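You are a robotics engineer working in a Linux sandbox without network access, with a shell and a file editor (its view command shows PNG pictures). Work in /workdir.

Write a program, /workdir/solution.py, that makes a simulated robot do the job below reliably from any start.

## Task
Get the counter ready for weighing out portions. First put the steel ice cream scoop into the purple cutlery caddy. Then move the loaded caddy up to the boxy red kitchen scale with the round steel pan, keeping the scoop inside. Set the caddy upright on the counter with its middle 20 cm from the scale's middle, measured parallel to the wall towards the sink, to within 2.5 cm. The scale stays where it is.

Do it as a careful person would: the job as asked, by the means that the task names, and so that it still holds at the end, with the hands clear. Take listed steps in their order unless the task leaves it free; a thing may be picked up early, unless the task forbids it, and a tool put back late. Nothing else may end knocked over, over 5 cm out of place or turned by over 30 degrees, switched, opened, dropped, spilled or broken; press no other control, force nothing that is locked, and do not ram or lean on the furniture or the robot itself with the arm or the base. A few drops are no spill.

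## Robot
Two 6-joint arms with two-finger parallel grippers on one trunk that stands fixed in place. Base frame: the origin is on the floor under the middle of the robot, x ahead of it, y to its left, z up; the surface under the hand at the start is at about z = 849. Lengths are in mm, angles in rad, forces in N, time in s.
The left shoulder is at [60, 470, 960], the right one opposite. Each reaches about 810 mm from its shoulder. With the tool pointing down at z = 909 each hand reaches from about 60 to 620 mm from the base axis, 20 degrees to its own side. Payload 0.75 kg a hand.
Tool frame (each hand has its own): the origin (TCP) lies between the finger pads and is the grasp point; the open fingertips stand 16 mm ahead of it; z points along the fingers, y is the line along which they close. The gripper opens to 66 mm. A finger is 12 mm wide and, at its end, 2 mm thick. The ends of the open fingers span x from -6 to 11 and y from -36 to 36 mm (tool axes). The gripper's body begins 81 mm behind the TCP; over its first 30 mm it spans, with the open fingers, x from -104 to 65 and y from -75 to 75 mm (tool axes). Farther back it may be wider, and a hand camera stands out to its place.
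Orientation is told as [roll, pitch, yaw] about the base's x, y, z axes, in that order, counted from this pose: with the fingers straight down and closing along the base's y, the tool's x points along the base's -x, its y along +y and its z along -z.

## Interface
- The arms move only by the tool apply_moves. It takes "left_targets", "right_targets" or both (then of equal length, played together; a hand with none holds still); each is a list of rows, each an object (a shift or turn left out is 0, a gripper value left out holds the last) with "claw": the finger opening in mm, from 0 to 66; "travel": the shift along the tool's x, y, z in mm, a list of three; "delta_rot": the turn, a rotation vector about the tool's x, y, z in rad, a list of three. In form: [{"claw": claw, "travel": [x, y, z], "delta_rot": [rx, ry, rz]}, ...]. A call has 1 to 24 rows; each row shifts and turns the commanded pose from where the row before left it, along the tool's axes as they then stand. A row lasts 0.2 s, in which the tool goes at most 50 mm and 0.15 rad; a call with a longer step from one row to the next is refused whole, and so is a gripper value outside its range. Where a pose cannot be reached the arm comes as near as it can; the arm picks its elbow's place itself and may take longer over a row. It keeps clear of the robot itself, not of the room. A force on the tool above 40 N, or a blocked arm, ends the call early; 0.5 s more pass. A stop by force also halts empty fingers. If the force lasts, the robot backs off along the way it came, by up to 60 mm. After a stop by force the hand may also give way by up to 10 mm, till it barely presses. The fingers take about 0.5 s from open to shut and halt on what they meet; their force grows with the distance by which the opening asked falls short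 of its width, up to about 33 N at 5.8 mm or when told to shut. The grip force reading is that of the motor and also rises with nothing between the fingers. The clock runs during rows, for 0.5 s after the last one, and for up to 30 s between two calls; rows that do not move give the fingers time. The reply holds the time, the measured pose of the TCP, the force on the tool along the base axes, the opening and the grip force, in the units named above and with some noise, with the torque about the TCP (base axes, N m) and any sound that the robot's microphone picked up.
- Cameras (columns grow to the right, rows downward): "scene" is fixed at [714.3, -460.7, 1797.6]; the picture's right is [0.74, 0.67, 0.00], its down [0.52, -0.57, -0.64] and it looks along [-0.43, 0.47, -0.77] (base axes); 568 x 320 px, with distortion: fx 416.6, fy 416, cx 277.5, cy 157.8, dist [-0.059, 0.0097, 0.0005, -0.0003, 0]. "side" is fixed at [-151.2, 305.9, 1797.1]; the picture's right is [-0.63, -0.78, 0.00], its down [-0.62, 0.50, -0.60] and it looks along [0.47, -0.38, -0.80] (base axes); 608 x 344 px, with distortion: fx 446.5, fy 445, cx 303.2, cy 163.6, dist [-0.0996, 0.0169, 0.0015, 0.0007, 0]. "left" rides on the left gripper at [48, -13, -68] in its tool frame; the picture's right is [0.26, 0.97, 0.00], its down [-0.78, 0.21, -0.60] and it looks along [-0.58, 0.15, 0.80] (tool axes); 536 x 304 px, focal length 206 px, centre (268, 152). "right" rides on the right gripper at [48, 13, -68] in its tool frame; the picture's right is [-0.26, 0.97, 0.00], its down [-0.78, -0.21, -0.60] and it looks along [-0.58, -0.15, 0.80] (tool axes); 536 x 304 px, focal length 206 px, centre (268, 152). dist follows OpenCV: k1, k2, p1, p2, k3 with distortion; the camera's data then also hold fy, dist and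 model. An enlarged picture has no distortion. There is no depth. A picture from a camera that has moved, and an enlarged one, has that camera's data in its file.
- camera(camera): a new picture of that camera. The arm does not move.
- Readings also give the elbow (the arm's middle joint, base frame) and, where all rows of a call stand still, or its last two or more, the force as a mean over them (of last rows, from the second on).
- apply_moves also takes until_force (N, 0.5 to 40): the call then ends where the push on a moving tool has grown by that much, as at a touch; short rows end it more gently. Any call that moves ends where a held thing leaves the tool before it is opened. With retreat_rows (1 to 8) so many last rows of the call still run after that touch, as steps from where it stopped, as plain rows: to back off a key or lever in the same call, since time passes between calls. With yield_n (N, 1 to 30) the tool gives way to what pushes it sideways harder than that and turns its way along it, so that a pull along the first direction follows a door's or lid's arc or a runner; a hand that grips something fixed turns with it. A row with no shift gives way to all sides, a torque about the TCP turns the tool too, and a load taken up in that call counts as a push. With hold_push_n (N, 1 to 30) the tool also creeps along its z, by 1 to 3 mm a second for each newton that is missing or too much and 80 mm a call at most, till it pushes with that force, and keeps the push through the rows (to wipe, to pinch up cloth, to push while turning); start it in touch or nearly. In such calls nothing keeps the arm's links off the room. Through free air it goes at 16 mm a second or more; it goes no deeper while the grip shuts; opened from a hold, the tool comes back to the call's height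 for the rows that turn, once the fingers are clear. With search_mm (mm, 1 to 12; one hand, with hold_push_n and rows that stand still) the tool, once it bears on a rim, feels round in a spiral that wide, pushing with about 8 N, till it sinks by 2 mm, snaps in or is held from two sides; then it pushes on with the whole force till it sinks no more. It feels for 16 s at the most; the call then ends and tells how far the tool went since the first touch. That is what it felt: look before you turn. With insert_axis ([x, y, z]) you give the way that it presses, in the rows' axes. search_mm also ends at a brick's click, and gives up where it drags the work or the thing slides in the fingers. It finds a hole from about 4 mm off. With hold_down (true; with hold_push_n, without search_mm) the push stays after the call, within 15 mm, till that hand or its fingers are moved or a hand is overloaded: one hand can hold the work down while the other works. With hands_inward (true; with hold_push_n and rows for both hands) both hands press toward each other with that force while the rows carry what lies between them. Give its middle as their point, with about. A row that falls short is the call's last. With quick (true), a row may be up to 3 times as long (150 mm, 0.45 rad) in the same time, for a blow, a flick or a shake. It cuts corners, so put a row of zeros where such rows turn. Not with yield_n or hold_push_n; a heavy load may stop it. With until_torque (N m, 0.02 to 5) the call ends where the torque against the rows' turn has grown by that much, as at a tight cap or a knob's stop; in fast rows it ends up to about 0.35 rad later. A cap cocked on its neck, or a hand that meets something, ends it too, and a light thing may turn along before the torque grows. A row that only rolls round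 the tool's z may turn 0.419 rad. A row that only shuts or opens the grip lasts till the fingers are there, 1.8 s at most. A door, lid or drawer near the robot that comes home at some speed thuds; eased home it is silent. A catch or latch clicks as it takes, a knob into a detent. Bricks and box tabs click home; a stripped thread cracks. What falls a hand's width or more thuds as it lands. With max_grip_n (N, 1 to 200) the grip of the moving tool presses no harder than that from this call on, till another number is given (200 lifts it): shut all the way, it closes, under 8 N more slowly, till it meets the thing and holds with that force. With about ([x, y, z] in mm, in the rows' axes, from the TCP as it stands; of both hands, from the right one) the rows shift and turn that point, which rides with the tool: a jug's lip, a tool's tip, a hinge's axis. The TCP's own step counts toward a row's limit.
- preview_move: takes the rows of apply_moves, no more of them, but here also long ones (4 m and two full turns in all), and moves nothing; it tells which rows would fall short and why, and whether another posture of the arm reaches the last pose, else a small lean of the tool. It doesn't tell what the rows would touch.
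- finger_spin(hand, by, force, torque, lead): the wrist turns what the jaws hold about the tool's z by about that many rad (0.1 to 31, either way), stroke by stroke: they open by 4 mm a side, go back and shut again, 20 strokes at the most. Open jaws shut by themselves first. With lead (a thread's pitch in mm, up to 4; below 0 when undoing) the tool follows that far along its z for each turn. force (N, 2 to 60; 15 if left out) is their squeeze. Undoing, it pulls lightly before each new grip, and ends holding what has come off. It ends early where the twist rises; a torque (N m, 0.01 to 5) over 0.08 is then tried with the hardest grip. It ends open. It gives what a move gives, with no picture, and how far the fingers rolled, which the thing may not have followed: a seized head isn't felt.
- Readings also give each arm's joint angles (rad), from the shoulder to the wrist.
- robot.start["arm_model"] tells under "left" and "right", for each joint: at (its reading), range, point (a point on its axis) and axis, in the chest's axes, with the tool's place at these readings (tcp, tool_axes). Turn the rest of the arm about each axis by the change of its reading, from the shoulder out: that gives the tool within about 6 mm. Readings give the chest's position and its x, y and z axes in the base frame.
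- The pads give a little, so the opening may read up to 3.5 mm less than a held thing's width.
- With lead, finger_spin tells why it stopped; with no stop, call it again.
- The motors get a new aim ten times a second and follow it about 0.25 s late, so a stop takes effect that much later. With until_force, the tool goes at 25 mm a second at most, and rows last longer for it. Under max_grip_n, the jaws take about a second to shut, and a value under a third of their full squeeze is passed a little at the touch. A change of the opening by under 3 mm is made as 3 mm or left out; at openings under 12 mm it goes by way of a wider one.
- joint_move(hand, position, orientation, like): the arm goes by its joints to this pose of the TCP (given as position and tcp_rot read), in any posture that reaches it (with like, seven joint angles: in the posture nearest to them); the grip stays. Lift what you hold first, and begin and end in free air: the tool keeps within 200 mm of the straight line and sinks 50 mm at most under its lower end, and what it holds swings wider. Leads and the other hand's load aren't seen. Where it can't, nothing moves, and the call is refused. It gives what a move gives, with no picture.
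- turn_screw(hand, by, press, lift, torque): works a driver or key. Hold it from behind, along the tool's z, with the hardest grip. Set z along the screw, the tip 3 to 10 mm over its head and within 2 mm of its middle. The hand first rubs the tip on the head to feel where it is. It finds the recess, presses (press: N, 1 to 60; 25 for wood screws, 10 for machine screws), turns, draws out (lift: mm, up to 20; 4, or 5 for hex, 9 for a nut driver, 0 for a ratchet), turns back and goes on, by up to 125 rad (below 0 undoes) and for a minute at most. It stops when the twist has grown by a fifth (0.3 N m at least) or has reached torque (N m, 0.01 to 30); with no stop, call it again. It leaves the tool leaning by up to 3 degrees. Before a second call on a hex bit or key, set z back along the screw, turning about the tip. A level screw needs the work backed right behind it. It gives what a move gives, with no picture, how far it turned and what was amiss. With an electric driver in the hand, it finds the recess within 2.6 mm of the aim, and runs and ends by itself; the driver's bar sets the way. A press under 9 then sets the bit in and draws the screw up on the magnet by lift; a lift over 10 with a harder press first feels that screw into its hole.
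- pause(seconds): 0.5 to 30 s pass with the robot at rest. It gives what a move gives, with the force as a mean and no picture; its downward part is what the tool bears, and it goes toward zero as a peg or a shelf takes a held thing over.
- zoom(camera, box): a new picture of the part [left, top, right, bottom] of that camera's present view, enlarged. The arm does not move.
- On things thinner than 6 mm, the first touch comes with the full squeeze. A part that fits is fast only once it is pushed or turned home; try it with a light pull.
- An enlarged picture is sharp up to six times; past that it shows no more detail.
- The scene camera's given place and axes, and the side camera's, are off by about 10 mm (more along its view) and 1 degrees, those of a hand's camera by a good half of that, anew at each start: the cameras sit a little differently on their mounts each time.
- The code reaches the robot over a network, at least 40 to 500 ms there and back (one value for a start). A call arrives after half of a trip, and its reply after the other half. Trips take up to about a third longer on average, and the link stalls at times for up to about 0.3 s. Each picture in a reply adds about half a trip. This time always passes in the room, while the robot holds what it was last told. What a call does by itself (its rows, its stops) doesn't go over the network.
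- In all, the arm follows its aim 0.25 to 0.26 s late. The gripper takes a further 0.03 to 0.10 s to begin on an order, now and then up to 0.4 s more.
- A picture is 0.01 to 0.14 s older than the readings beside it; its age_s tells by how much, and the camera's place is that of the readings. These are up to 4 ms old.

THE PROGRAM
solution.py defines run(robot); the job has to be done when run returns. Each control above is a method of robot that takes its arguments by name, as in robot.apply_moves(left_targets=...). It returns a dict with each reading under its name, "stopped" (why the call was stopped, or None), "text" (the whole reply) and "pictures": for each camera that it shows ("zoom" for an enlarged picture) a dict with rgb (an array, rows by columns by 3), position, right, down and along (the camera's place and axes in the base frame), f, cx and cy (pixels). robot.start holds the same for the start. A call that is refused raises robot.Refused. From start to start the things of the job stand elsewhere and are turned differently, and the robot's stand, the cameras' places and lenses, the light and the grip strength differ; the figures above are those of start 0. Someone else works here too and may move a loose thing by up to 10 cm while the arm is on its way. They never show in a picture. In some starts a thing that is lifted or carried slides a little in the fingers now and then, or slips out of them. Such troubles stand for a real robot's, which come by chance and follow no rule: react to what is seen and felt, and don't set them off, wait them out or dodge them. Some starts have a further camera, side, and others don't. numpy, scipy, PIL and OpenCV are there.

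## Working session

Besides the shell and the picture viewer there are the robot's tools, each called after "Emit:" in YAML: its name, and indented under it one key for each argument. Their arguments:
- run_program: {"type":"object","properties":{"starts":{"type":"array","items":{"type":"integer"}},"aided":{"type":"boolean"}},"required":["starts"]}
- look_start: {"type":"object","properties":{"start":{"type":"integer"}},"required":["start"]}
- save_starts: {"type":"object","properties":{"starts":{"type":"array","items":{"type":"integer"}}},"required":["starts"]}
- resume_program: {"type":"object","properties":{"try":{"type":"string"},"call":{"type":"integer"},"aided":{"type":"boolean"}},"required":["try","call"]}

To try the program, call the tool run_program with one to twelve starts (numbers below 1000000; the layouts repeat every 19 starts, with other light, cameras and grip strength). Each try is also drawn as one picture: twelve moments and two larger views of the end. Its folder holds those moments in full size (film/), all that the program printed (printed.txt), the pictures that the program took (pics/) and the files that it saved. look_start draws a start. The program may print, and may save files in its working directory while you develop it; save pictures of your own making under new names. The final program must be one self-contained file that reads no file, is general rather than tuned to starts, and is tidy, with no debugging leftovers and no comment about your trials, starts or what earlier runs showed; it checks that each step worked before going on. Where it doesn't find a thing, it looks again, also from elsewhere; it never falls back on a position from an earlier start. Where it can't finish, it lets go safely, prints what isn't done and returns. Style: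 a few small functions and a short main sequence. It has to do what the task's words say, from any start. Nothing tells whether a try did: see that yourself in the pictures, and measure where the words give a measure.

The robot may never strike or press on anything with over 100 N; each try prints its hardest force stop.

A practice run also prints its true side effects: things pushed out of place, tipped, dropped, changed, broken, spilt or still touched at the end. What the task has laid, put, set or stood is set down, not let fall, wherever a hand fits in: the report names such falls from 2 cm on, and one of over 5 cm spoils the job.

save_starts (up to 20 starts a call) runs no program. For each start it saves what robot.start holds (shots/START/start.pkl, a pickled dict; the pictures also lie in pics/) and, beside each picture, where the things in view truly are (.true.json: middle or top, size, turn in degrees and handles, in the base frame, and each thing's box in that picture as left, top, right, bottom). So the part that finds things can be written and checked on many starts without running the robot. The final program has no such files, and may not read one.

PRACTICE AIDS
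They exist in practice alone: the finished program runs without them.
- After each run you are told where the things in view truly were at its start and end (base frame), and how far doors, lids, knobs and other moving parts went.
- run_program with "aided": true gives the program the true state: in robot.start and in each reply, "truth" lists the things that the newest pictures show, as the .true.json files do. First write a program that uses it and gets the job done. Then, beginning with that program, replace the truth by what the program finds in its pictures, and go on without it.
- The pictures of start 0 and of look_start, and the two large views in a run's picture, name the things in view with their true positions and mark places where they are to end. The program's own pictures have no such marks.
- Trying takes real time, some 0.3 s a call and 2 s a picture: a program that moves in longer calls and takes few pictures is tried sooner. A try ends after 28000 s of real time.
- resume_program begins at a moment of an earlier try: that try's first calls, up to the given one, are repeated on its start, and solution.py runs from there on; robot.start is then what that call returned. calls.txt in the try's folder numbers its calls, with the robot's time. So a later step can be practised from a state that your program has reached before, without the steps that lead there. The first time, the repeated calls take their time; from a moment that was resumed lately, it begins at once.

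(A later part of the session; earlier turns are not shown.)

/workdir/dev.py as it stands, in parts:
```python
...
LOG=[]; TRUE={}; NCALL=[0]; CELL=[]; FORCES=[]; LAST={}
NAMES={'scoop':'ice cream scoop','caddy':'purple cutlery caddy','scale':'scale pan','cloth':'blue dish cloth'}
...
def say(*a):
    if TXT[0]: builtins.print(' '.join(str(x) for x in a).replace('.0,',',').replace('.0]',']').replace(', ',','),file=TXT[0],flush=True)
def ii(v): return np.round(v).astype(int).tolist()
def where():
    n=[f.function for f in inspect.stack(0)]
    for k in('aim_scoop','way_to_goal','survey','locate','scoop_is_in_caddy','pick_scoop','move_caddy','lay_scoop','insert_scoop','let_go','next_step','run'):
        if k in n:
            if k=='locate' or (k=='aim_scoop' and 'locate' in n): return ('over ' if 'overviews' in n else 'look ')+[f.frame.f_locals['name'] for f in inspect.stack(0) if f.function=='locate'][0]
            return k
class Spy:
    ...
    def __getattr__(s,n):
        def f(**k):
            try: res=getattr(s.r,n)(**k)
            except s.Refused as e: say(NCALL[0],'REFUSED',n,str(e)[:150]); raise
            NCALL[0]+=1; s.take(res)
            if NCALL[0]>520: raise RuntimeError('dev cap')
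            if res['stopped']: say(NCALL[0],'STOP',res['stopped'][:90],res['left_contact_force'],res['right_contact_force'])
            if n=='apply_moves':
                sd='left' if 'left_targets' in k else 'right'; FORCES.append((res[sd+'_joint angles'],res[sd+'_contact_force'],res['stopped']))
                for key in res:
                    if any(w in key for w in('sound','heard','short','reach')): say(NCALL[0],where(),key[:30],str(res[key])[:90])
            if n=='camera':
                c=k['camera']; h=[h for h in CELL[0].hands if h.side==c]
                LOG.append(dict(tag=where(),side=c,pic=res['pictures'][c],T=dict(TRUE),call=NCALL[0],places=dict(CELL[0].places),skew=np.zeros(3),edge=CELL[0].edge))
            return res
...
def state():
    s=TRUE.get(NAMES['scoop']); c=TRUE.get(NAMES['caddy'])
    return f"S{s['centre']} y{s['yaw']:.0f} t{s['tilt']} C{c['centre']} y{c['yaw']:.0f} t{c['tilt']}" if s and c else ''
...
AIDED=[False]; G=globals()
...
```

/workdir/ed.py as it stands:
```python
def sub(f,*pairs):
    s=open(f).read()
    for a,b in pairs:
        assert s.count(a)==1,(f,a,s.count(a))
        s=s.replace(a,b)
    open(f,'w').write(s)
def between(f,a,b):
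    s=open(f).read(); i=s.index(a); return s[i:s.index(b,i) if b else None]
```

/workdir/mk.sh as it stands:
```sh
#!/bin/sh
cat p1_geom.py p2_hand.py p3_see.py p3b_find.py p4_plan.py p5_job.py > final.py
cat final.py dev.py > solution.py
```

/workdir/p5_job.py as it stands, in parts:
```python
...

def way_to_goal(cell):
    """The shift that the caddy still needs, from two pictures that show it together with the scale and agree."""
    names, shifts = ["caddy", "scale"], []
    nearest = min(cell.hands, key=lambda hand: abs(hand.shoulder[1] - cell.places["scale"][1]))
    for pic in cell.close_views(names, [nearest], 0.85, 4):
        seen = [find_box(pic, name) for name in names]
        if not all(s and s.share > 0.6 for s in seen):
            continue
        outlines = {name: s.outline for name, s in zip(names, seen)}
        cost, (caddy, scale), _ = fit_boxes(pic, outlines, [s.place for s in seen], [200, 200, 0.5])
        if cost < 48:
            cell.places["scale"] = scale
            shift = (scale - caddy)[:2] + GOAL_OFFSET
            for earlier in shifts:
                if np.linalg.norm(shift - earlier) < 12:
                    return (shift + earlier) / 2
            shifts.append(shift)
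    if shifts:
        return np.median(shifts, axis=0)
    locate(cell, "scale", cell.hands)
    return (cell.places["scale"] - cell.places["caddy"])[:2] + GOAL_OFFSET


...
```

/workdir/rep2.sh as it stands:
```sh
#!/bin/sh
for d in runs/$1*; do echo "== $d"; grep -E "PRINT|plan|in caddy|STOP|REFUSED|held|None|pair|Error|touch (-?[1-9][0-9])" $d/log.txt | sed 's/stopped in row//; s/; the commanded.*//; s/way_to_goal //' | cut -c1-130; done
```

Emit:
run_program:
  starts: [38,39,44,50,51,52,53,54,55,56]
  aided: true

```text
start 38: the program ran to its end; ended at 259 s after 155 calls; force stops 0; side effects: none; picture: runs/019_start38/film.png
truly, at the start (base frame, mm): ice cream scoop middle [374.0, 267.0, 862.0], turned 11.0 degrees; purple cutlery caddy middle [336.0, 29.0, 915.0], turned 0.0 degrees; tiled counter top [540.0, -500.0, 850.0], turned 0.0 degrees; scale pan middle [420.0, -384.0, 1047.0], slid to -0.0 (shut -2.0, open 16.0); dial scale middle [420.0, -388.0, 934.0], turned 0.0 degrees
truly, at the end (base frame, mm): ice cream scoop middle [420.0, -192.0, 923.0], turned 158.0 degrees; purple cutlery caddy middle [417.0, -194.0, 915.0], turned -48.0 degrees; tiled counter top [540.0, -500.0, 850.0], turned 0.0 degrees; scale pan middle [420.0, -384.0, 1047.0], slid to -0.0 (shut -2.0, open 16.0); dial scale middle [420.0, -388.0, 934.0], turned 0.0 degrees; drainer cover middle [539.0, 578.0, 1071.0], turned to -0.0 degrees (shut 0.0, open 112.0); blue dish cloth middle [589.0, 568.0, 1112.0], its own corners [[459.0, 428.0, 1038.0], [745.0, 428.0, 1127.0], [745.0, 705.0, 1125.0], [460.0, 704.0, 1042.0]], 86% lying open
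truly, parts that move: scale pan slides from -2 (shut) to 16 (open) mm: -0 at the start, -0 to -0 on the way, -0 at the end; drainer cover turns from 0 (shut) to 112 (open) degrees: -0 at the start, -0 to -0 on the way, -0 at the end; scale needle turns from 0 (shut) to 350 (open) degrees: 0 at the start, 0 to 0 on the way, 0 at the end

start 39: the program ran to its end; ended at 246 s after 167 calls; force stops 0; side effects: none; picture: runs/019_start39/film.png
truly, at the start (base frame, mm): ice cream scoop middle [494.0, 235.0, 862.0], turned -148.0 degrees; purple cutlery caddy middle [525.0, -41.0, 915.0], turned 0.0 degrees; scale pan middle [467.0, -425.0, 1047.0], slid to -0.0 (shut -2.0, open 16.0)
truly, at the end (base frame, mm): ice cream scoop middle [470.0, -221.0, 925.0], turned -26.0 degrees; purple cutlery caddy middle [471.0, -223.0, 915.0], turned 2.0 degrees; scale pan middle [467.0, -425.0, 1047.0], slid to -0.0 (shut -2.0, open 16.0); dial scale middle [467.0, -429.0, 934.0], turned 0.0 degrees; drainer cover middle [539.0, 578.0, 1071.0], turned to -0.0 degrees (shut 0.0, open 112.0); blue dish cloth middle [589.0, 568.0, 1112.0], its own corners [[459.0, 428.0, 1038.0], [745.0, 428.0, 1127.0], [745.0, 705.0, 1125.0], [460.0, 704.0, 1042.0]], 86% lying open
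truly, parts that move: scale pan slides from -2 (shut) to 16 (open) mm: -0 at the start, -0 to -0 on the way, -0 at the end; drainer cover turns from 0 (shut) to 112 (open) degrees: -0 at the start, -0 to -0 on the way, -0 at the end; scale needle turns from 0 (shut) to 350 (open) degrees: 0 at the start, 0 to 0 on the way, 0 at the end

start 44: the program ran to its end; ended at 277 s after 182 calls; force stops 0; side effects: none; picture: runs/019_start44/film.png
truly, at the start (base frame, mm): ice cream scoop middle [413.0, 169.0, 862.0], turned 83.0 degrees; purple cutlery caddy middle [552.0, 62.0, 915.0], turned 0.0 degrees; tiled counter top [590.0, -550.0, 850.0], turned 0.0 degrees; scale pan middle [471.0, -333.0, 1047.0], slid to -0.0 (shut -2.0, open 16.0); dial scale middle [471.0, -337.0, 934.0], turned 0.0 degrees
truly, at the end (base frame, mm): ice cream scoop middle [473.0, -128.0, 923.0], turned 167.0 degrees; purple cutlery caddy middle [470.0, -130.0, 915.0], turned -40.0 degrees; tiled counter top [590.0, -550.0, 850.0], turned 0.0 degrees; scale pan middle [471.0, -333.0, 1047.0], slid to -0.0 (shut -2.0, open 16.0); dial scale middle [471.0, -337.0, 934.0], turned 0.0 degrees; drainer cover middle [589.0, 528.0, 1071.0], turned to -0.0 degrees (shut 0.0, open 112.0); blue dish cloth middle [639.0, 518.0, 1112.0], its own corners [[509.0, 378.0, 1038.0], [795.0, 378.0, 1127.0], [795.0, 655.0, 1125.0], [510.0, 654.0, 1042.0]], 86% lying open
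truly, parts that move: scale pan slides from -2 (shut) to 16 (open) mm: -0 at the start, -0 to -0 on the way, -0 at the end; drainer cover turns from 0 (shut) to 112 (open) degrees: -0 at the start, -0 to -0 on the way, -0 at the end; scale needle turns from 0 (shut) to 350 (open) degrees: 0 at the start, 0 to 0 on the way, 0 at the end

start 50: the program ran to its end; ended at 672 s after 521 calls; force stops 0; side effects: purple caddy tipped; ice cream scoop on the floor; ice cream scoop was dropped, not set down; purple caddy was dropped, not set down; picture: runs/019_start50/film.png
truly, at the start (base frame, mm): ice cream scoop middle [552.0, 139.0, 862.0], turned -43.0 degrees; purple cutlery caddy middle [432.0, -76.0, 915.0], turned 0.0 degrees; tiled counter top [640.0, -550.0, 850.0], turned 0.0 degrees; drainer cover middle [639.0, 528.0, 1071.0], turned to -0.0 degrees (shut 0.0, open 112.0); blue dish cloth middle [689.0, 518.0, 1112.0], its own corners [[559.0, 378.0, 1038.0], [845.0, 378.0, 1127.0], [845.0, 655.0, 1125.0], [560.0, 654.0, 1042.0]], 86% lying open
truly, at the end (base frame, mm): purple cutlery caddy middle [253.0, -384.0, 45.0], turned 89.0 degrees; tiled counter top [640.0, -550.0, 850.0], turned 0.0 degrees; scale pan middle [533.0, -511.0, 1047.0], slid to -0.0 (shut -2.0, open 16.0); dial scale middle [533.0, -515.0, 934.0], turned 0.0 degrees; drainer cover middle [639.0, 528.0, 1071.0], turned to -0.0 degrees (shut 0.0, open 112.0)
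truly, parts that move: drainer cover turns from 0 (shut) to 112 (open) degrees: -0 at the start, -0 to -0 on the way, -0 at the end; scale pan slides from -2 (shut) to 16 (open) mm: -0 at the start, -0 to -0 on the way, -0 at the end
CRASH

start 51: the program ran to its end; ended at 278 s after 157 calls; force stops 0; side effects: none; picture: runs/019_start51/film.png
truly, at the start (base frame, mm): ice cream scoop middle [519.0, 23.0, 862.0], turned 130.0 degrees; purple cutlery caddy middle [416.0, -155.0, 915.0], turned 0.0 degrees; drainer cover middle [589.0, 528.0, 1071.0], turned to -0.0 degrees (shut 0.0, open 112.0); blue dish cloth middle [639.0, 518.0, 1112.0], its own corners [[509.0, 378.0, 1038.0], [795.0, 378.0, 1127.0], [795.0, 655.0, 1125.0], [510.0, 654.0, 1042.0]], 86% lying open; scale pan middle [558.0, -399.0, 1047.0], slid to -0.0 (shut -2.0, open 16.0); dial scale middle [558.0, -403.0, 934.0], turned 0.0 degrees
truly, at the end (base frame, mm): ice cream scoop middle [566.0, -198.0, 925.0], turned -29.0 degrees; purple cutlery caddy middle [567.0, -200.0, 915.0], turned -1.0 degrees; tiled counter top [590.0, -550.0, 850.0], turned 0.0 degrees; scale pan middle [558.0, -399.0, 1047.0], slid to -0.0 (shut -2.0, open 16.0); drainer cover middle [589.0, 528.0, 1071.0], turned to -0.0 degrees (shut 0.0, open 112.0); dial scale middle [558.0, -403.0, 934.0], turned 0.0 degrees; blue dish cloth middle [639.0, 518.0, 1112.0], its own corners [[509.0, 378.0, 1038.0], [795.0, 378.0, 1127.0], [795.0, 655.0, 1125.0], [510.0, 654.0, 1042.0]], 86% lying open
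truly, parts that move: drainer cover turns from 0 (shut) to 112 (open) degrees: -0 at the start, -0 to -0 on the way, -0 at the end; scale pan slides from -2 (shut) to 16 (open) mm: -0 at the start, -0 to -0 on the way, -0 at the end

start 52: the program ran to its end; ended at 188 s after 121 calls; force stops 0; side effects: none; picture: runs/019_start52/film.png
truly, at the start (base frame, mm): ice cream scoop middle [516.0, 155.0, 862.0], turned -30.0 degrees; purple cutlery caddy middle [487.0, -181.0, 915.0], turned 0.0 degrees; drainer cover middle [589.0, 528.0, 1071.0], turned to -0.0 degrees (shut 0.0, open 112.0); blue dish cloth middle [639.0, 518.0, 1112.0], its own corners [[509.0, 378.0, 1038.0], [795.0, 378.0, 1127.0], [795.0, 655.0, 1125.0], [510.0, 654.0, 1042.0]], 86% lying open; scale pan middle [592.0, -329.0, 1047.0], slid to -0.0 (shut -2.0, open 16.0)
truly, at the end (base frame, mm): ice cream scoop middle [595.0, -114.0, 924.0], turned -47.0 degrees; purple cutlery caddy middle [594.0, -117.0, 915.0], turned -22.0 degrees; tiled counter top [590.0, -550.0, 850.0], turned 0.0 degrees; scale pan middle [592.0, -329.0, 1047.0], slid to -0.0 (shut -2.0, open 16.0); drainer cover middle [589.0, 528.0, 1071.0], turned to -0.0 degrees (shut 0.0, open 112.0); blue dish cloth middle [639.0, 518.0, 1112.0], its own corners [[509.0, 378.0, 1038.0], [795.0, 378.0, 1127.0], [795.0, 655.0, 1125.0], [510.0, 654.0, 1042.0]], 86% lying open; dial scale middle [592.0, -333.0, 934.0], turned 0.0 degrees
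truly, parts that move: drainer cover turns from 0 (shut) to 112 (open) degrees: -0 at the start, -0 to -0 on the way, -0 at the end; scale pan slides from -2 (shut) to 16 (open) mm: -0 at the start, -0 to -0 on the way, -0 at the end

start 53: the program ran to its end; ended at 390 s after 219 calls; force stops 2, the hardest at 40 N; side effects: none; picture: runs/019_start53/film.png
truly, at the start (base frame, mm): ice cream scoop middle [596.0, 120.0, 862.0], turned 125.0 degrees; purple cutlery caddy middle [464.0, -151.0, 915.0], turned 0.0 degrees; tiled counter top [590.0, -550.0, 850.0], turned 0.0 degrees; drainer cover middle [589.0, 528.0, 1071.0], turned to -0.0 degrees (shut 0.0, open 112.0); blue dish cloth middle [639.0, 518.0, 1112.0], its own corners [[509.0, 378.0, 1038.0], [795.0, 378.0, 1127.0], [795.0, 655.0, 1125.0], [510.0, 654.0, 1042.0]], 86% lying open; scale pan middle [455.0, -543.0, 1047.0], slid to -0.0 (shut -2.0, open 16.0); dial scale middle [455.0, -547.0, 934.0], turned 0.0 degrees
truly, at the end (base frame, mm): ice cream scoop middle [456.0, -335.0, 925.0], turned -29.0 degrees; purple cutlery caddy middle [456.0, -339.0, 915.0], turned 0.0 degrees; tiled counter top [590.0, -550.0, 850.0], turned 0.0 degrees; scale pan middle [455.0, -543.0, 1047.0], slid to -0.0 (shut -2.0, open 16.0); dial scale middle [455.0, -547.0, 934.0], turned 0.0 degrees; drainer cover middle [589.0, 528.0, 1071.0], turned to -0.0 degrees (shut 0.0, open 112.0); blue dish cloth middle [639.0, 518.0, 1112.0], its own corners [[509.0, 378.0, 1038.0], [795.0, 378.0, 1127.0], [795.0, 655.0, 1125.0], [510.0, 654.0, 1042.0]], 86% lying open
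truly, parts that move: drainer cover turns from 0 (shut) to 112 (open) degrees: -0 at the start, -0 to -0 on the way, -0 at the end; scale pan slides from -2 (shut) to 16 (open) mm: -0 at the start, -0 to -0 on the way, -0 at the end; scale needle turns from 0 (shut) to 350 (open) degrees: 0 at the start, 0 to 0 on the way, 0 at the end

start 54: the program ran to its end; ended at 286 s after 192 calls; force stops 0; side effects: none; picture: runs/019_start54/film.png
truly, at the start (base frame, mm): ice cream scoop middle [474.0, 124.0, 862.0], turned -164.0 degrees; purple cutlery caddy middle [457.0, -33.0, 915.0], turned 0.0 degrees; drainer cover middle [639.0, 528.0, 1071.0], turned to -0.0 degrees (shut 0.0, open 112.0); blue dish cloth middle [689.0, 518.0, 1112.0], its own corners [[559.0, 378.0, 1038.0], [845.0, 378.0, 1127.0], [845.0, 655.0, 1125.0], [560.0, 654.0, 1042.0]], 86% lying open
truly, at the end (base frame, mm): ice cream scoop middle [686.0, -336.0, 926.0], turned -37.0 degrees; purple cutlery caddy middle [686.0, -341.0, 915.0], turned -21.0 degrees; tiled counter top [640.0, -550.0, 850.0], turned 0.0 degrees; drainer cover middle [639.0, 528.0, 1071.0], turned to -0.0 degrees (shut 0.0, open 112.0)
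truly, parts that move: drainer cover turns from 0 (shut) to 112 (open) degrees: -0 at the start, -0 to -0 on the way, -0 at the end; scale pan slides from -2 (shut) to 16 (open) mm: -0 at the start, -0 to -0 on the way, -0 at the end

start 55: the program ran to its end; ended at 160 s after 119 calls; force stops 0; side effects: none; picture: runs/019_start55/film.png
truly, at the start (base frame, mm): ice cream scoop middle [421.0, 21.0, 862.0], turned -86.0 degrees; purple cutlery caddy middle [501.0, -160.0, 915.0], turned 0.0 degrees; tiled counter top [590.0, -550.0, 850.0], turned 0.0 degrees; scale pan middle [424.0, -387.0, 1047.0], slid to -0.0 (shut -2.0, open 16.0); drainer cover middle [589.0, 528.0, 1071.0], turned to -0.0 degrees (shut 0.0, open 112.0); dial scale middle [424.0, -391.0, 934.0], turned 0.0 degrees; blue dish cloth middle [639.0, 518.0, 1112.0], its own corners [[509.0, 378.0, 1038.0], [795.0, 378.0, 1127.0], [795.0, 655.0, 1125.0], [510.0, 654.0, 1042.0]], 86% lying open
truly, at the end (base frame, mm): ice cream scoop middle [420.0, -182.0, 924.0], turned -34.0 degrees; purple cutlery caddy middle [420.0, -184.0, 915.0], turned -4.0 degrees; tiled counter top [590.0, -550.0, 850.0], turned 0.0 degrees; scale pan middle [424.0, -387.0, 1047.0], slid to -0.0 (shut -2.0, open 16.0); dial scale middle [424.0, -391.0, 934.0], turned 0.0 degrees; drainer cover middle [589.0, 528.0, 1071.0], turned to -0.0 degrees (shut 0.0, open 112.0); blue dish cloth middle [639.0, 518.0, 1112.0], its own corners [[509.0, 378.0, 1038.0], [795.0, 378.0, 1127.0], [795.0, 655.0, 1125.0], [510.0, 654.0, 1042.0]], 86% lying open
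truly, parts that move: scale pan slides from -2 (shut) to 16 (open) mm: -0 at the start, -0 to -0 on the way, -0 at the end; drainer cover turns from 0 (shut) to 112 (open) degrees: -0 at the start, -0 to -0 on the way, -0 at the end

start 56: the program ran to its end; ended at 230 s after 158 calls; force stops 0; side effects: none; picture: runs/019_start56/film.png
truly, at the start (base frame, mm): ice cream scoop middle [451.0, 206.0, 862.0], turned 113.0 degrees; purple cutlery caddy middle [453.0, -26.0, 915.0], turned 0.0 degrees; tiled counter top [590.0, -500.0, 850.0], turned 0.0 degrees; scale pan middle [537.0, -309.0, 1047.0], slid to -0.0 (shut -2.0, open 16.0); dial scale middle [537.0, -313.0, 934.0], turned 0.0 degrees
truly, at the end (base frame, mm): ice cream scoop middle [536.0, -100.0, 927.0], turned -38.0 degrees; purple cutlery caddy middle [534.0, -109.0, 915.0], turned -19.0 degrees; tiled counter top [590.0, -500.0, 850.0], turned 0.0 degrees; scale pan middle [537.0, -309.0, 1047.0], slid to -0.0 (shut -2.0, open 16.0); dial scale middle [537.0, -313.0, 934.0], turned 0.0 degrees; drainer cover middle [589.0, 578.0, 1071.0], turned to -0.0 degrees (shut 0.0, open 112.0); blue dish cloth middle [639.0, 568.0, 1112.0], its own corners [[509.0, 428.0, 1038.0], [795.0, 428.0, 1127.0], [795.0, 705.0, 1125.0], [510.0, 704.0, 1042.0]], 86% lying open
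truly, parts that move: scale pan slides from -2 (shut) to 16 (open) mm: -0 at the start, -0 to -0 on the way, -0 at the end; drainer cover turns from 0 (shut) to 112 (open) degrees: -0 at the start, -0 to -0 on the way, -0 at the end
```

```bash
cd /workdir && cat runs/019_start50/log.txt | grep -v -E "handle|over |look " | sed 's/stopped in row//; s/; the commanded.*//; s/way_to_goal //' | cut -c1-150 | head -48; echo; grep -E "pair|STOP|PRINT" runs/019_start54/log.txt runs/019_start53/log.txt | cut -c18-150
```

```text
11 survey edge 360.0 ('caddy',('e',[-10,-1,1])) ('cloth',('e',[6,4,0])) ('scale',('e',[-9,-1,-3]))
plan left [-62,0,6] [0.5,0,-0.87] x [-1,0,0] None
29 pick_scoop left scoop 0.66 ('e',[23,-22,1])
32 pick_scoop l claw 56 w55.9 [498,186,913] lag-8 S[552,139,862] y-43 t0 C[432,-76,915] y0 t0
38 pick_scoop touch -1
39 pick_scoop l claw 0 w25.9 [503,191,868] lag-2 S[560,145,862] y-41 t0 C[432,-76,915] y0 t0
47 aim_scoop left held 0.58 swing 3 ('bowl-caddy',[60,-2])
47 aim_scoop left caddy (('e',[26,-7,1]),'sh0.63 c11')
49 aim_scoop left held 0.58 swing 4 ('bowl-caddy',[30,-11])
49 aim_scoop left caddy (('e',[2,-6,0]),'sh0.63 c6')
51 aim_scoop left held 0.55 swing 3 ('bowl-caddy',[2,-10])
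51 aim_scoop left caddy (('e',[1,-6,0]),'sh0.46 c4')
57 insert_scoop touch 18
58 insert_scoop l claw 45 w44.9 [355,-52,1014] lag-4 S[244,-115,759] y-56 t95 C[262,-117,753] y-101 t73
59 insert_scoop heard thud,thud
112 PRINT Trying again: the caddy wasn't found
159 PRINT Trying again: the caddy wasn't found
206 PRINT Trying again: the caddy wasn't found
253 PRINT Trying again: the caddy wasn't found
300 PRINT Trying again: the caddy wasn't found
347 PRINT Trying again: the caddy wasn't found
394 PRINT Trying again: the caddy wasn't found
441 PRINT Trying again: the caddy wasn't found
488 PRINT Trying again: the caddy wasn't found
Traceback (most recent call last):
  File "solution.py",line 1202,in run
    try: real_run(Spy(robot))
         ~~~~~~~~^^^^^^^^^^^^
  File "solution.py",line 1100,in run
    done = next_step(cell)
  File "solution.py",line 1086,in next_step
    if not scoop_is_in_caddy(cell):
           ~~~~~~~~~~~~~~~~~^^^^^^
  File "solution.py",line 1164,in f
    r=g(*a,**k); after(r,*a); return r
  File "solution.py",line 890,in scoop_is_in_caddy
    first = locate(cell,"caddy",cell.hands)
  File "solution.py",line 875,in locate
    for place in chain([known.get(name)],(spot(cell,pic,name,False) for pic in cell.overviews(hands))):
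                 ~~~~~^^^^^^^^^^^^^^^^^^^^^^^^^^^^^^^^^^^^^^^^^^^^^^^^^^^^^^^^^^^^^^^^^^^^^^^^^^^^^^^^^^^^
  File "solution.py",line 875,in <genexpr>
    for place in chain([known.get(name)],(spot(cell,pic,name,False) for pic in cell.overviews(hands))):
                                                                                   ~~~~~~~~~~~~~~^^^^^^^
  File "solution.py",line 820,in overviews
    self.park(self.other(hand))
    ~~~~~~~~~^^^^^^^^^^^^^^^^^^
  File "solution.py",line 814,in park
    self.go(hand,pose)

log.txt:36 PRINT Trying again: the fingers didn't close on the scoop's handle
log.txt:137 way_to_goal right pair [216,-303] c23 ('true',[220,-302])
log.txt:140 way_to_goal right pair [221,-302] c23 ('true',[220,-302])
log.txt:187 way_to_goal right pair [-4,8] c19 ('true',[-6,5])
log.txt:190 way_to_goal right pair [-8,7] c19 ('true',[-6,5])
log.txt:192 PRINT Done: the scoop is in the caddy,and the caddy stands by the scale.
log.txt:81 STOP stopped in row 4 (right hand): the force on the tool passed its limit at 40 N (the reading [-1.4,1.5,-4.2] [-18.2,-23
log.txt:81 PRINT Trying again: stopped in row 4 (right hand): the force on the tool passed its limit at 40 N (the readings are from a
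log.txt:84 STOP stopped in row 3 (right hand): the force on the tool passed its limit at 40 N (the reading [-0.8,0.5,-2.4] [-22.2,-28
log.txt:84 PRINT Trying again: stopped in row 3 (right hand): the force on the tool passed its limit at 40 N (the readings are from a
log.txt:168 way_to_goal right pair [-12,-189] c17 ('true',[-11,-196])
log.txt:174 way_to_goal right pair [-12,-195] c18 ('true',[-11,-196])
log.txt:214 way_to_goal right pair [-1,-2] c23 ('true',[-1,-4])
log.txt:217 way_to_goal right pair [-3,-4] c19 ('true',[-1,-4])
log.txt:219 PRINT Done: the scoop is in the caddy,and the caddy stands by the scale.
```

View /workdir/runs/019_start50/film.png

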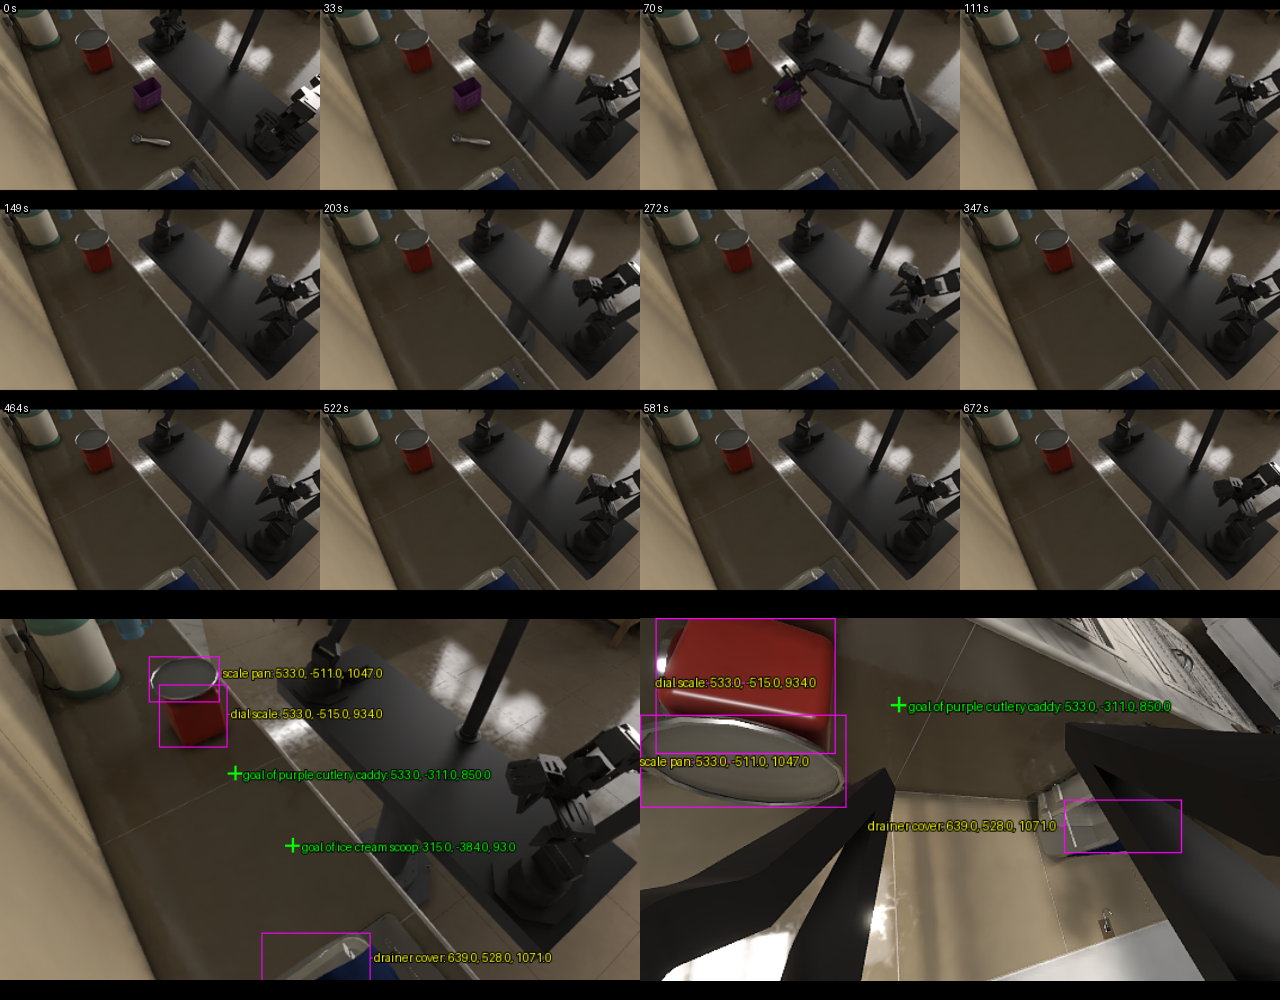

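```bash
cd /workdir && python - <<'E'
from ed import *
sub('dev.py',('''                for key in res:
''','''                if where()=='insert_scoop': say(NCALL[0],'ins',ii(res[sd+'_position']),ii(res[sd+'_contact_force']),state(),ii(TRUE[NAMES['scoop']]['handles'][0]) if AIDED[0] else '')
                for key in res:
'''),("if NCALL[0]>520:","if NCALL[0]>CAP:"),("LOG=[];","CAP=62; LOG=[];"))
E
./mk.sh; grep -E "^(6[0-9]|7[0-9]|8[0-9]) |plan" runs/019_start53/log.txt | cut -c1-260
```

```text
plan left [-20,0,6] [-0.64,0,-0.77] x [1,0,-1] [[470,0.5],[114.8,0.9]]
60 look scoop left scoop 0.74 ('e',[1,6,-3])
plan right [-62,0,6] [0.5,0,-0.87] x [-1,0,0] None
65 look scoop right scoop 0.68 ('e',[11,8,1])
plan right [-62,0,6] [0.5,0,-0.87] x [-1,0,0] None
69 pick_scoop right scoop 0.61 ('e',[21,22,1])
71 pick_scoop r claw 56 w56.0 [446,62,909] lag-12 S[469,109,862] y55 t0 C[464,-151,915] y0 t0
75 pick_scoop touch 1
76 pick_scoop r claw 0 w26.6 [448,64,869] lag-6 S[473,107,862] y59 t0 C[464,-151,915] y0 t0
81 STOP stopped in row 4 (right hand): the force on the tool passed its limit at 40 N (the reading [-1.4,1.5,-4.2] [-18.2,-23.8,-8.5]
81 PRINT Trying again: stopped in row 4 (right hand): the force on the tool passed its limit at 40 N (the readings are from after the stop); the commanded pose is now the measured one
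84 STOP stopped in row 3 (right hand): the force on the tool passed its limit at 40 N (the reading [-0.8,0.5,-2.4] [-22.2,-28.1,-10.1]
84 PRINT Trying again: stopped in row 3 (right hand): the force on the tool passed its limit at 40 N (the readings are from after the stop); the commanded pose is now the measured one
87 lay_scoop right hand out of reach,appro row 1 (row 1: the arm is stretched; short by 11.0 mm and 0.017 rad)
plan right [-62,0,6] [0.5,0,-0.87] x [-1,0,0] None
plan right [-62,0,10] [0.64,-0.13,-0.75] x [-1,0,-1] None
plan right [-66,-10,957] [0,0,-1] x [0,-1,0]  [-12,-192,0]
```

Emit:
run_program:
  starts: [50]
  aided: true

```text
start 50: the program ran to its end; ended at 101 s after 63 calls; force stops 0; side effects: none; picture: runs/020_start50/film.png
truly, at the start (base frame, mm): ice cream scoop middle [552.0, 139.0, 862.0], turned -43.0 degrees; purple cutlery caddy middle [432.0, -76.0, 915.0], turned 0.0 degrees; tiled counter top [640.0, -550.0, 850.0], turned 0.0 degrees; drainer cover middle [639.0, 528.0, 1071.0], turned to -0.0 degrees (shut 0.0, open 112.0); blue dish cloth middle [689.0, 518.0, 1112.0], its own corners [[559.0, 378.0, 1038.0], [845.0, 378.0, 1127.0], [845.0, 655.0, 1125.0], [560.0, 654.0, 1042.0]], 86% lying open
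truly, at the end (base frame, mm): ice cream scoop middle [547.0, 144.0, 862.0], turned -42.0 degrees; purple cutlery caddy middle [432.0, -76.0, 915.0], turned 0.0 degrees; tiled counter top [640.0, -550.0, 850.0], turned 0.0 degrees; scale pan middle [533.0, -511.0, 1047.0], slid to -0.0 (shut -2.0, open 16.0); drainer cover middle [639.0, 528.0, 1071.0], turned to -0.0 degrees (shut 0.0, open 112.0); dial scale middle [533.0, -515.0, 934.0], turned 0.0 degrees; covered dish drainer middle [738.0, 528.0, 990.0], turned 0.0 degrees; blue dish cloth middle [689.0, 518.0, 1112.0], its own corners [[559.0, 378.0, 1038.0], [845.0, 378.0, 1127.0], [845.0, 655.0, 1125.0], [560.0, 654.0, 1042.0]], 86% lying open
truly, parts that move: drainer cover turns from 0 (shut) to 112 (open) degrees: -0 at the start, -0 to -0 on the way, -0 at the end; scale pan slides from -2 (shut) to 16 (open) mm: -0 at the start, -0 to -0 on the way, -0 at the end
CRASH
```

```bash
cd /workdir && sed -n '/^39 /,/Traceback/p' runs/020_start50/log.txt | cut -c1-150
```

```text
39 pick_scoop l claw 0 w26.2 [510,176,868] lag-3 S[552,139,862] y-44 t1 C[432,-76,915] y0 t0
40 STOP stopped in row 6 (left hand): the held thing left the tool; the commanded pose is now the  [2.8,-2,1.1] [-0.3,0.7,0.4]
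40 PRINT Trying again: stopped in row 6 (left hand): the held thing left the tool; the commanded pose is now the measured one
41 let_go l claw 0 w0.0 [507,180,913] lag0 S[547,144,862] y-42 t1 C[432,-76,915] y0 t0
50 look caddy right caddy (('e',[-5,-2,0]),'sh0.99 c8')
55 look scoop left scoop 0.74 ('e',[-1,1,0])
plan left [-62,0,6] [0.5,0,-0.87] x [-1,0,0] None
59 pick_scoop left scoop 0.66 ('e',[22,-22,0])
62 pick_scoop l claw 56 w55.9 [500,185,915] lag-7 S[547,144,862] y-42 t1 C[432,-76,915] y0 t0
Traceback (most recent call last):
```

```bash
cd /workdir && ls runs/019_start50/ runs/019_start50/film | head -30; ls runs/019_start50/pics | head -30 | tr '\n' ' '; sed -n '47,60p' runs/019_start50/calls.txt | tr '\n' ';'; cat > probe.py <<'E'
import numpy as np, cv2
def run(robot):
    r=robot.camera(camera='scene'); s=robot.start
    print(s['left_position'],s['left_tcp_rot'],s['left_contact_force'],s['left_width'])
    for t in r['truth']:
        if 'caddy' in t['name'] or 'scoop' in t['name']: print(t['name'],t['centre'],t['yaw'],t['tilt'],t.get('handles'))
    robot.zoom(camera='scene',box=[170,70,370,220])
E
cp probe.py solution.py
```

```text
runs/019_start50/:
calls.txt
film
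film.png
forces.pkl
log.pkl
log.txt
pics
printed.txt
solution.py

runs/019_start50/film:
00_0s.png
01_33s.png
02_70s.png
03_111s.png
04_149s.png
05_203s.png
06_272s.png
07_347s.png
08_464s.png
09_522s.png
10_581s.png
11_672s.png
000_left.json 000_left.png 000_right.json 000_right.png 000_scene.json 000_scene.png 000_side.json 000_side.png 006_left.json 006_left.png 007_right.json 007_right.png 008_scene.json 008_scene.png 009_side.json 009_side.png 012_left.json 012_left.png 019_right.json 019_right.png 022_right.json 022_right.png 026_left.json 026_left.png 030_left.json 030_left.png 035_left.json 035_left.png 058_left.json 058_left.png 47 74.1 s camera;48 75.7 s apply_moves;49 75.9 s camera;50 77.4 s apply_moves;51 77.6 s camera;52 79.0 s apply_moves;53 81.0 s apply_moves;54 82.9 s apply_moves;55 84.0 s apply_moves;56 85.9 s apply_moves;57 87.8 s apply_moves;58 89.3 s apply_moves;59 90.6 s apply_moves;60 92.0 s apply_moves;
```

Emit:
resume_program:
  try: "019_start50"
  call: 53
  aided: true

```text
start 50: the program ran to its end; ended at 82 s after 2 calls; force stops 0; side effects: ice cream scoop is still touched; ice cream scoop does not stay where it was left; picture: runs/021_start50/film.png
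truly, at the start (base frame, mm): ice cream scoop middle [552.0, 139.0, 862.0], turned -43.0 degrees; purple cutlery caddy middle [432.0, -76.0, 915.0], turned 0.0 degrees; tiled counter top [640.0, -550.0, 850.0], turned 0.0 degrees; drainer cover middle [639.0, 528.0, 1071.0], turned to -0.0 degrees (shut 0.0, open 112.0); blue dish cloth middle [689.0, 518.0, 1112.0], its own corners [[559.0, 378.0, 1038.0], [845.0, 378.0, 1127.0], [845.0, 655.0, 1125.0], [560.0, 654.0, 1042.0]], 86% lying open
truly, at the end (base frame, mm): ice cream scoop middle [367.0, -62.0, 1010.0], turned -41.0 degrees; purple cutlery caddy middle [377.0, -74.0, 915.0], turned -8.0 degrees; tiled counter top [640.0, -550.0, 850.0], turned 0.0 degrees; scale pan middle [533.0, -511.0, 1047.0], slid to -0.0 (shut -2.0, open 16.0); dial scale middle [533.0, -515.0, 934.0], turned 0.0 degrees
truly, parts that move: drainer cover turns from 0 (shut) to 112 (open) degrees: -0 at the start, -0 to -0 on the way, -0 at the end; scale pan slides from -2 (shut) to 16 (open) mm: -0 at the start, -0 to -0 on the way, -0 at the end
[336.4, -44.8, 1082.7] [0.526, 1.349, -3.042] [-0.8, -2.9, 4.9] 25.8
ice cream scoop [367.0, -62.0, 1010.0] -41.0 111 [[355.0, -51.0, 1049.0]]
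purple cutlery caddy [377.0, -74.0, 915.0] -8.0 0 None
```

Emit:
resume_program:
  try: "019_start50"
  call: 55
  aided: true

```text
start 50: the program ran to its end; ended at 85 s after 2 calls; force stops 0; side effects: ice cream scoop is still touched; picture: runs/022_start50/film.png
truly, at the start (base frame, mm): ice cream scoop middle [552.0, 139.0, 862.0], turned -43.0 degrees; purple cutlery caddy middle [432.0, -76.0, 915.0], turned 0.0 degrees; tiled counter top [640.0, -550.0, 850.0], turned 0.0 degrees; drainer cover middle [639.0, 528.0, 1071.0], turned to -0.0 degrees (shut 0.0, open 112.0); blue dish cloth middle [689.0, 518.0, 1112.0], its own corners [[559.0, 378.0, 1038.0], [845.0, 378.0, 1127.0], [845.0, 655.0, 1125.0], [560.0, 654.0, 1042.0]], 86% lying open
truly, at the end (base frame, mm): ice cream scoop middle [385.0, -68.0, 945.0], turned -41.0 degrees; purple cutlery caddy middle [377.0, -74.0, 915.0], turned -8.0 degrees; tiled counter top [640.0, -550.0, 850.0], turned 0.0 degrees; scale pan middle [533.0, -511.0, 1047.0], slid to -0.0 (shut -2.0, open 16.0); dial scale middle [533.0, -515.0, 934.0], turned 0.0 degrees
truly, parts that move: drainer cover turns from 0 (shut) to 112 (open) degrees: -0 at the start, -0 to -0 on the way, -0 at the end; scale pan slides from -2 (shut) to 16 (open) mm: -0 at the start, -0 to -0 on the way, -0 at the end
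[355.3, -53.5, 1020.7] [0.419, 1.36, 3.128] [-1.1, -2.9, 8.5] 25.8
ice cream scoop [385.0, -68.0, 945.0] -41.0 109 [[374.0, -59.0, 985.0]]
purple cutlery caddy [377.0, -74.0, 915.0] -8.0 0 None
```

Emit:
resume_program:
  try: "019_start50"
  call: 57
  aided: true

```text
start 50: the program ran to its end; ended at 89 s after 2 calls; force stops 0; side effects: ice cream scoop is still touched; picture: runs/023_start50/film.png
truly, at the start (base frame, mm): ice cream scoop middle [552.0, 139.0, 862.0], turned -43.0 degrees; purple cutlery caddy middle [432.0, -76.0, 915.0], turned 0.0 degrees; tiled counter top [640.0, -550.0, 850.0], turned 0.0 degrees; drainer cover middle [639.0, 528.0, 1071.0], turned to -0.0 degrees (shut 0.0, open 112.0); blue dish cloth middle [689.0, 518.0, 1112.0], its own corners [[559.0, 378.0, 1038.0], [845.0, 378.0, 1127.0], [845.0, 655.0, 1125.0], [560.0, 654.0, 1042.0]], 86% lying open
truly, at the end (base frame, mm): ice cream scoop middle [388.0, -68.0, 944.0], turned -38.0 degrees; purple cutlery caddy middle [377.0, -74.0, 915.0], turned -8.0 degrees; tiled counter top [640.0, -550.0, 850.0], turned 0.0 degrees; scale pan middle [533.0, -511.0, 1047.0], slid to -0.0 (shut -2.0, open 16.0); dial scale middle [533.0, -515.0, 934.0], turned 0.0 degrees
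truly, parts that move: drainer cover turns from 0 (shut) to 112 (open) degrees: -0 at the start, -0 to -0 on the way, -0 at the end; scale pan slides from -2 (shut) to 16 (open) mm: -0 at the start, -0 to -0 on the way, -0 at the end
[355.7, -52.9, 1016.8] [0.407, 1.356, 3.115] [0.3, -4.2, 6.7] 25.8
ice cream scoop [388.0, -68.0, 944.0] -38.0 111 [[375.0, -58.0, 984.0]]
purple cutlery caddy [377.0, -74.0, 915.0] -8.0 0 None
```

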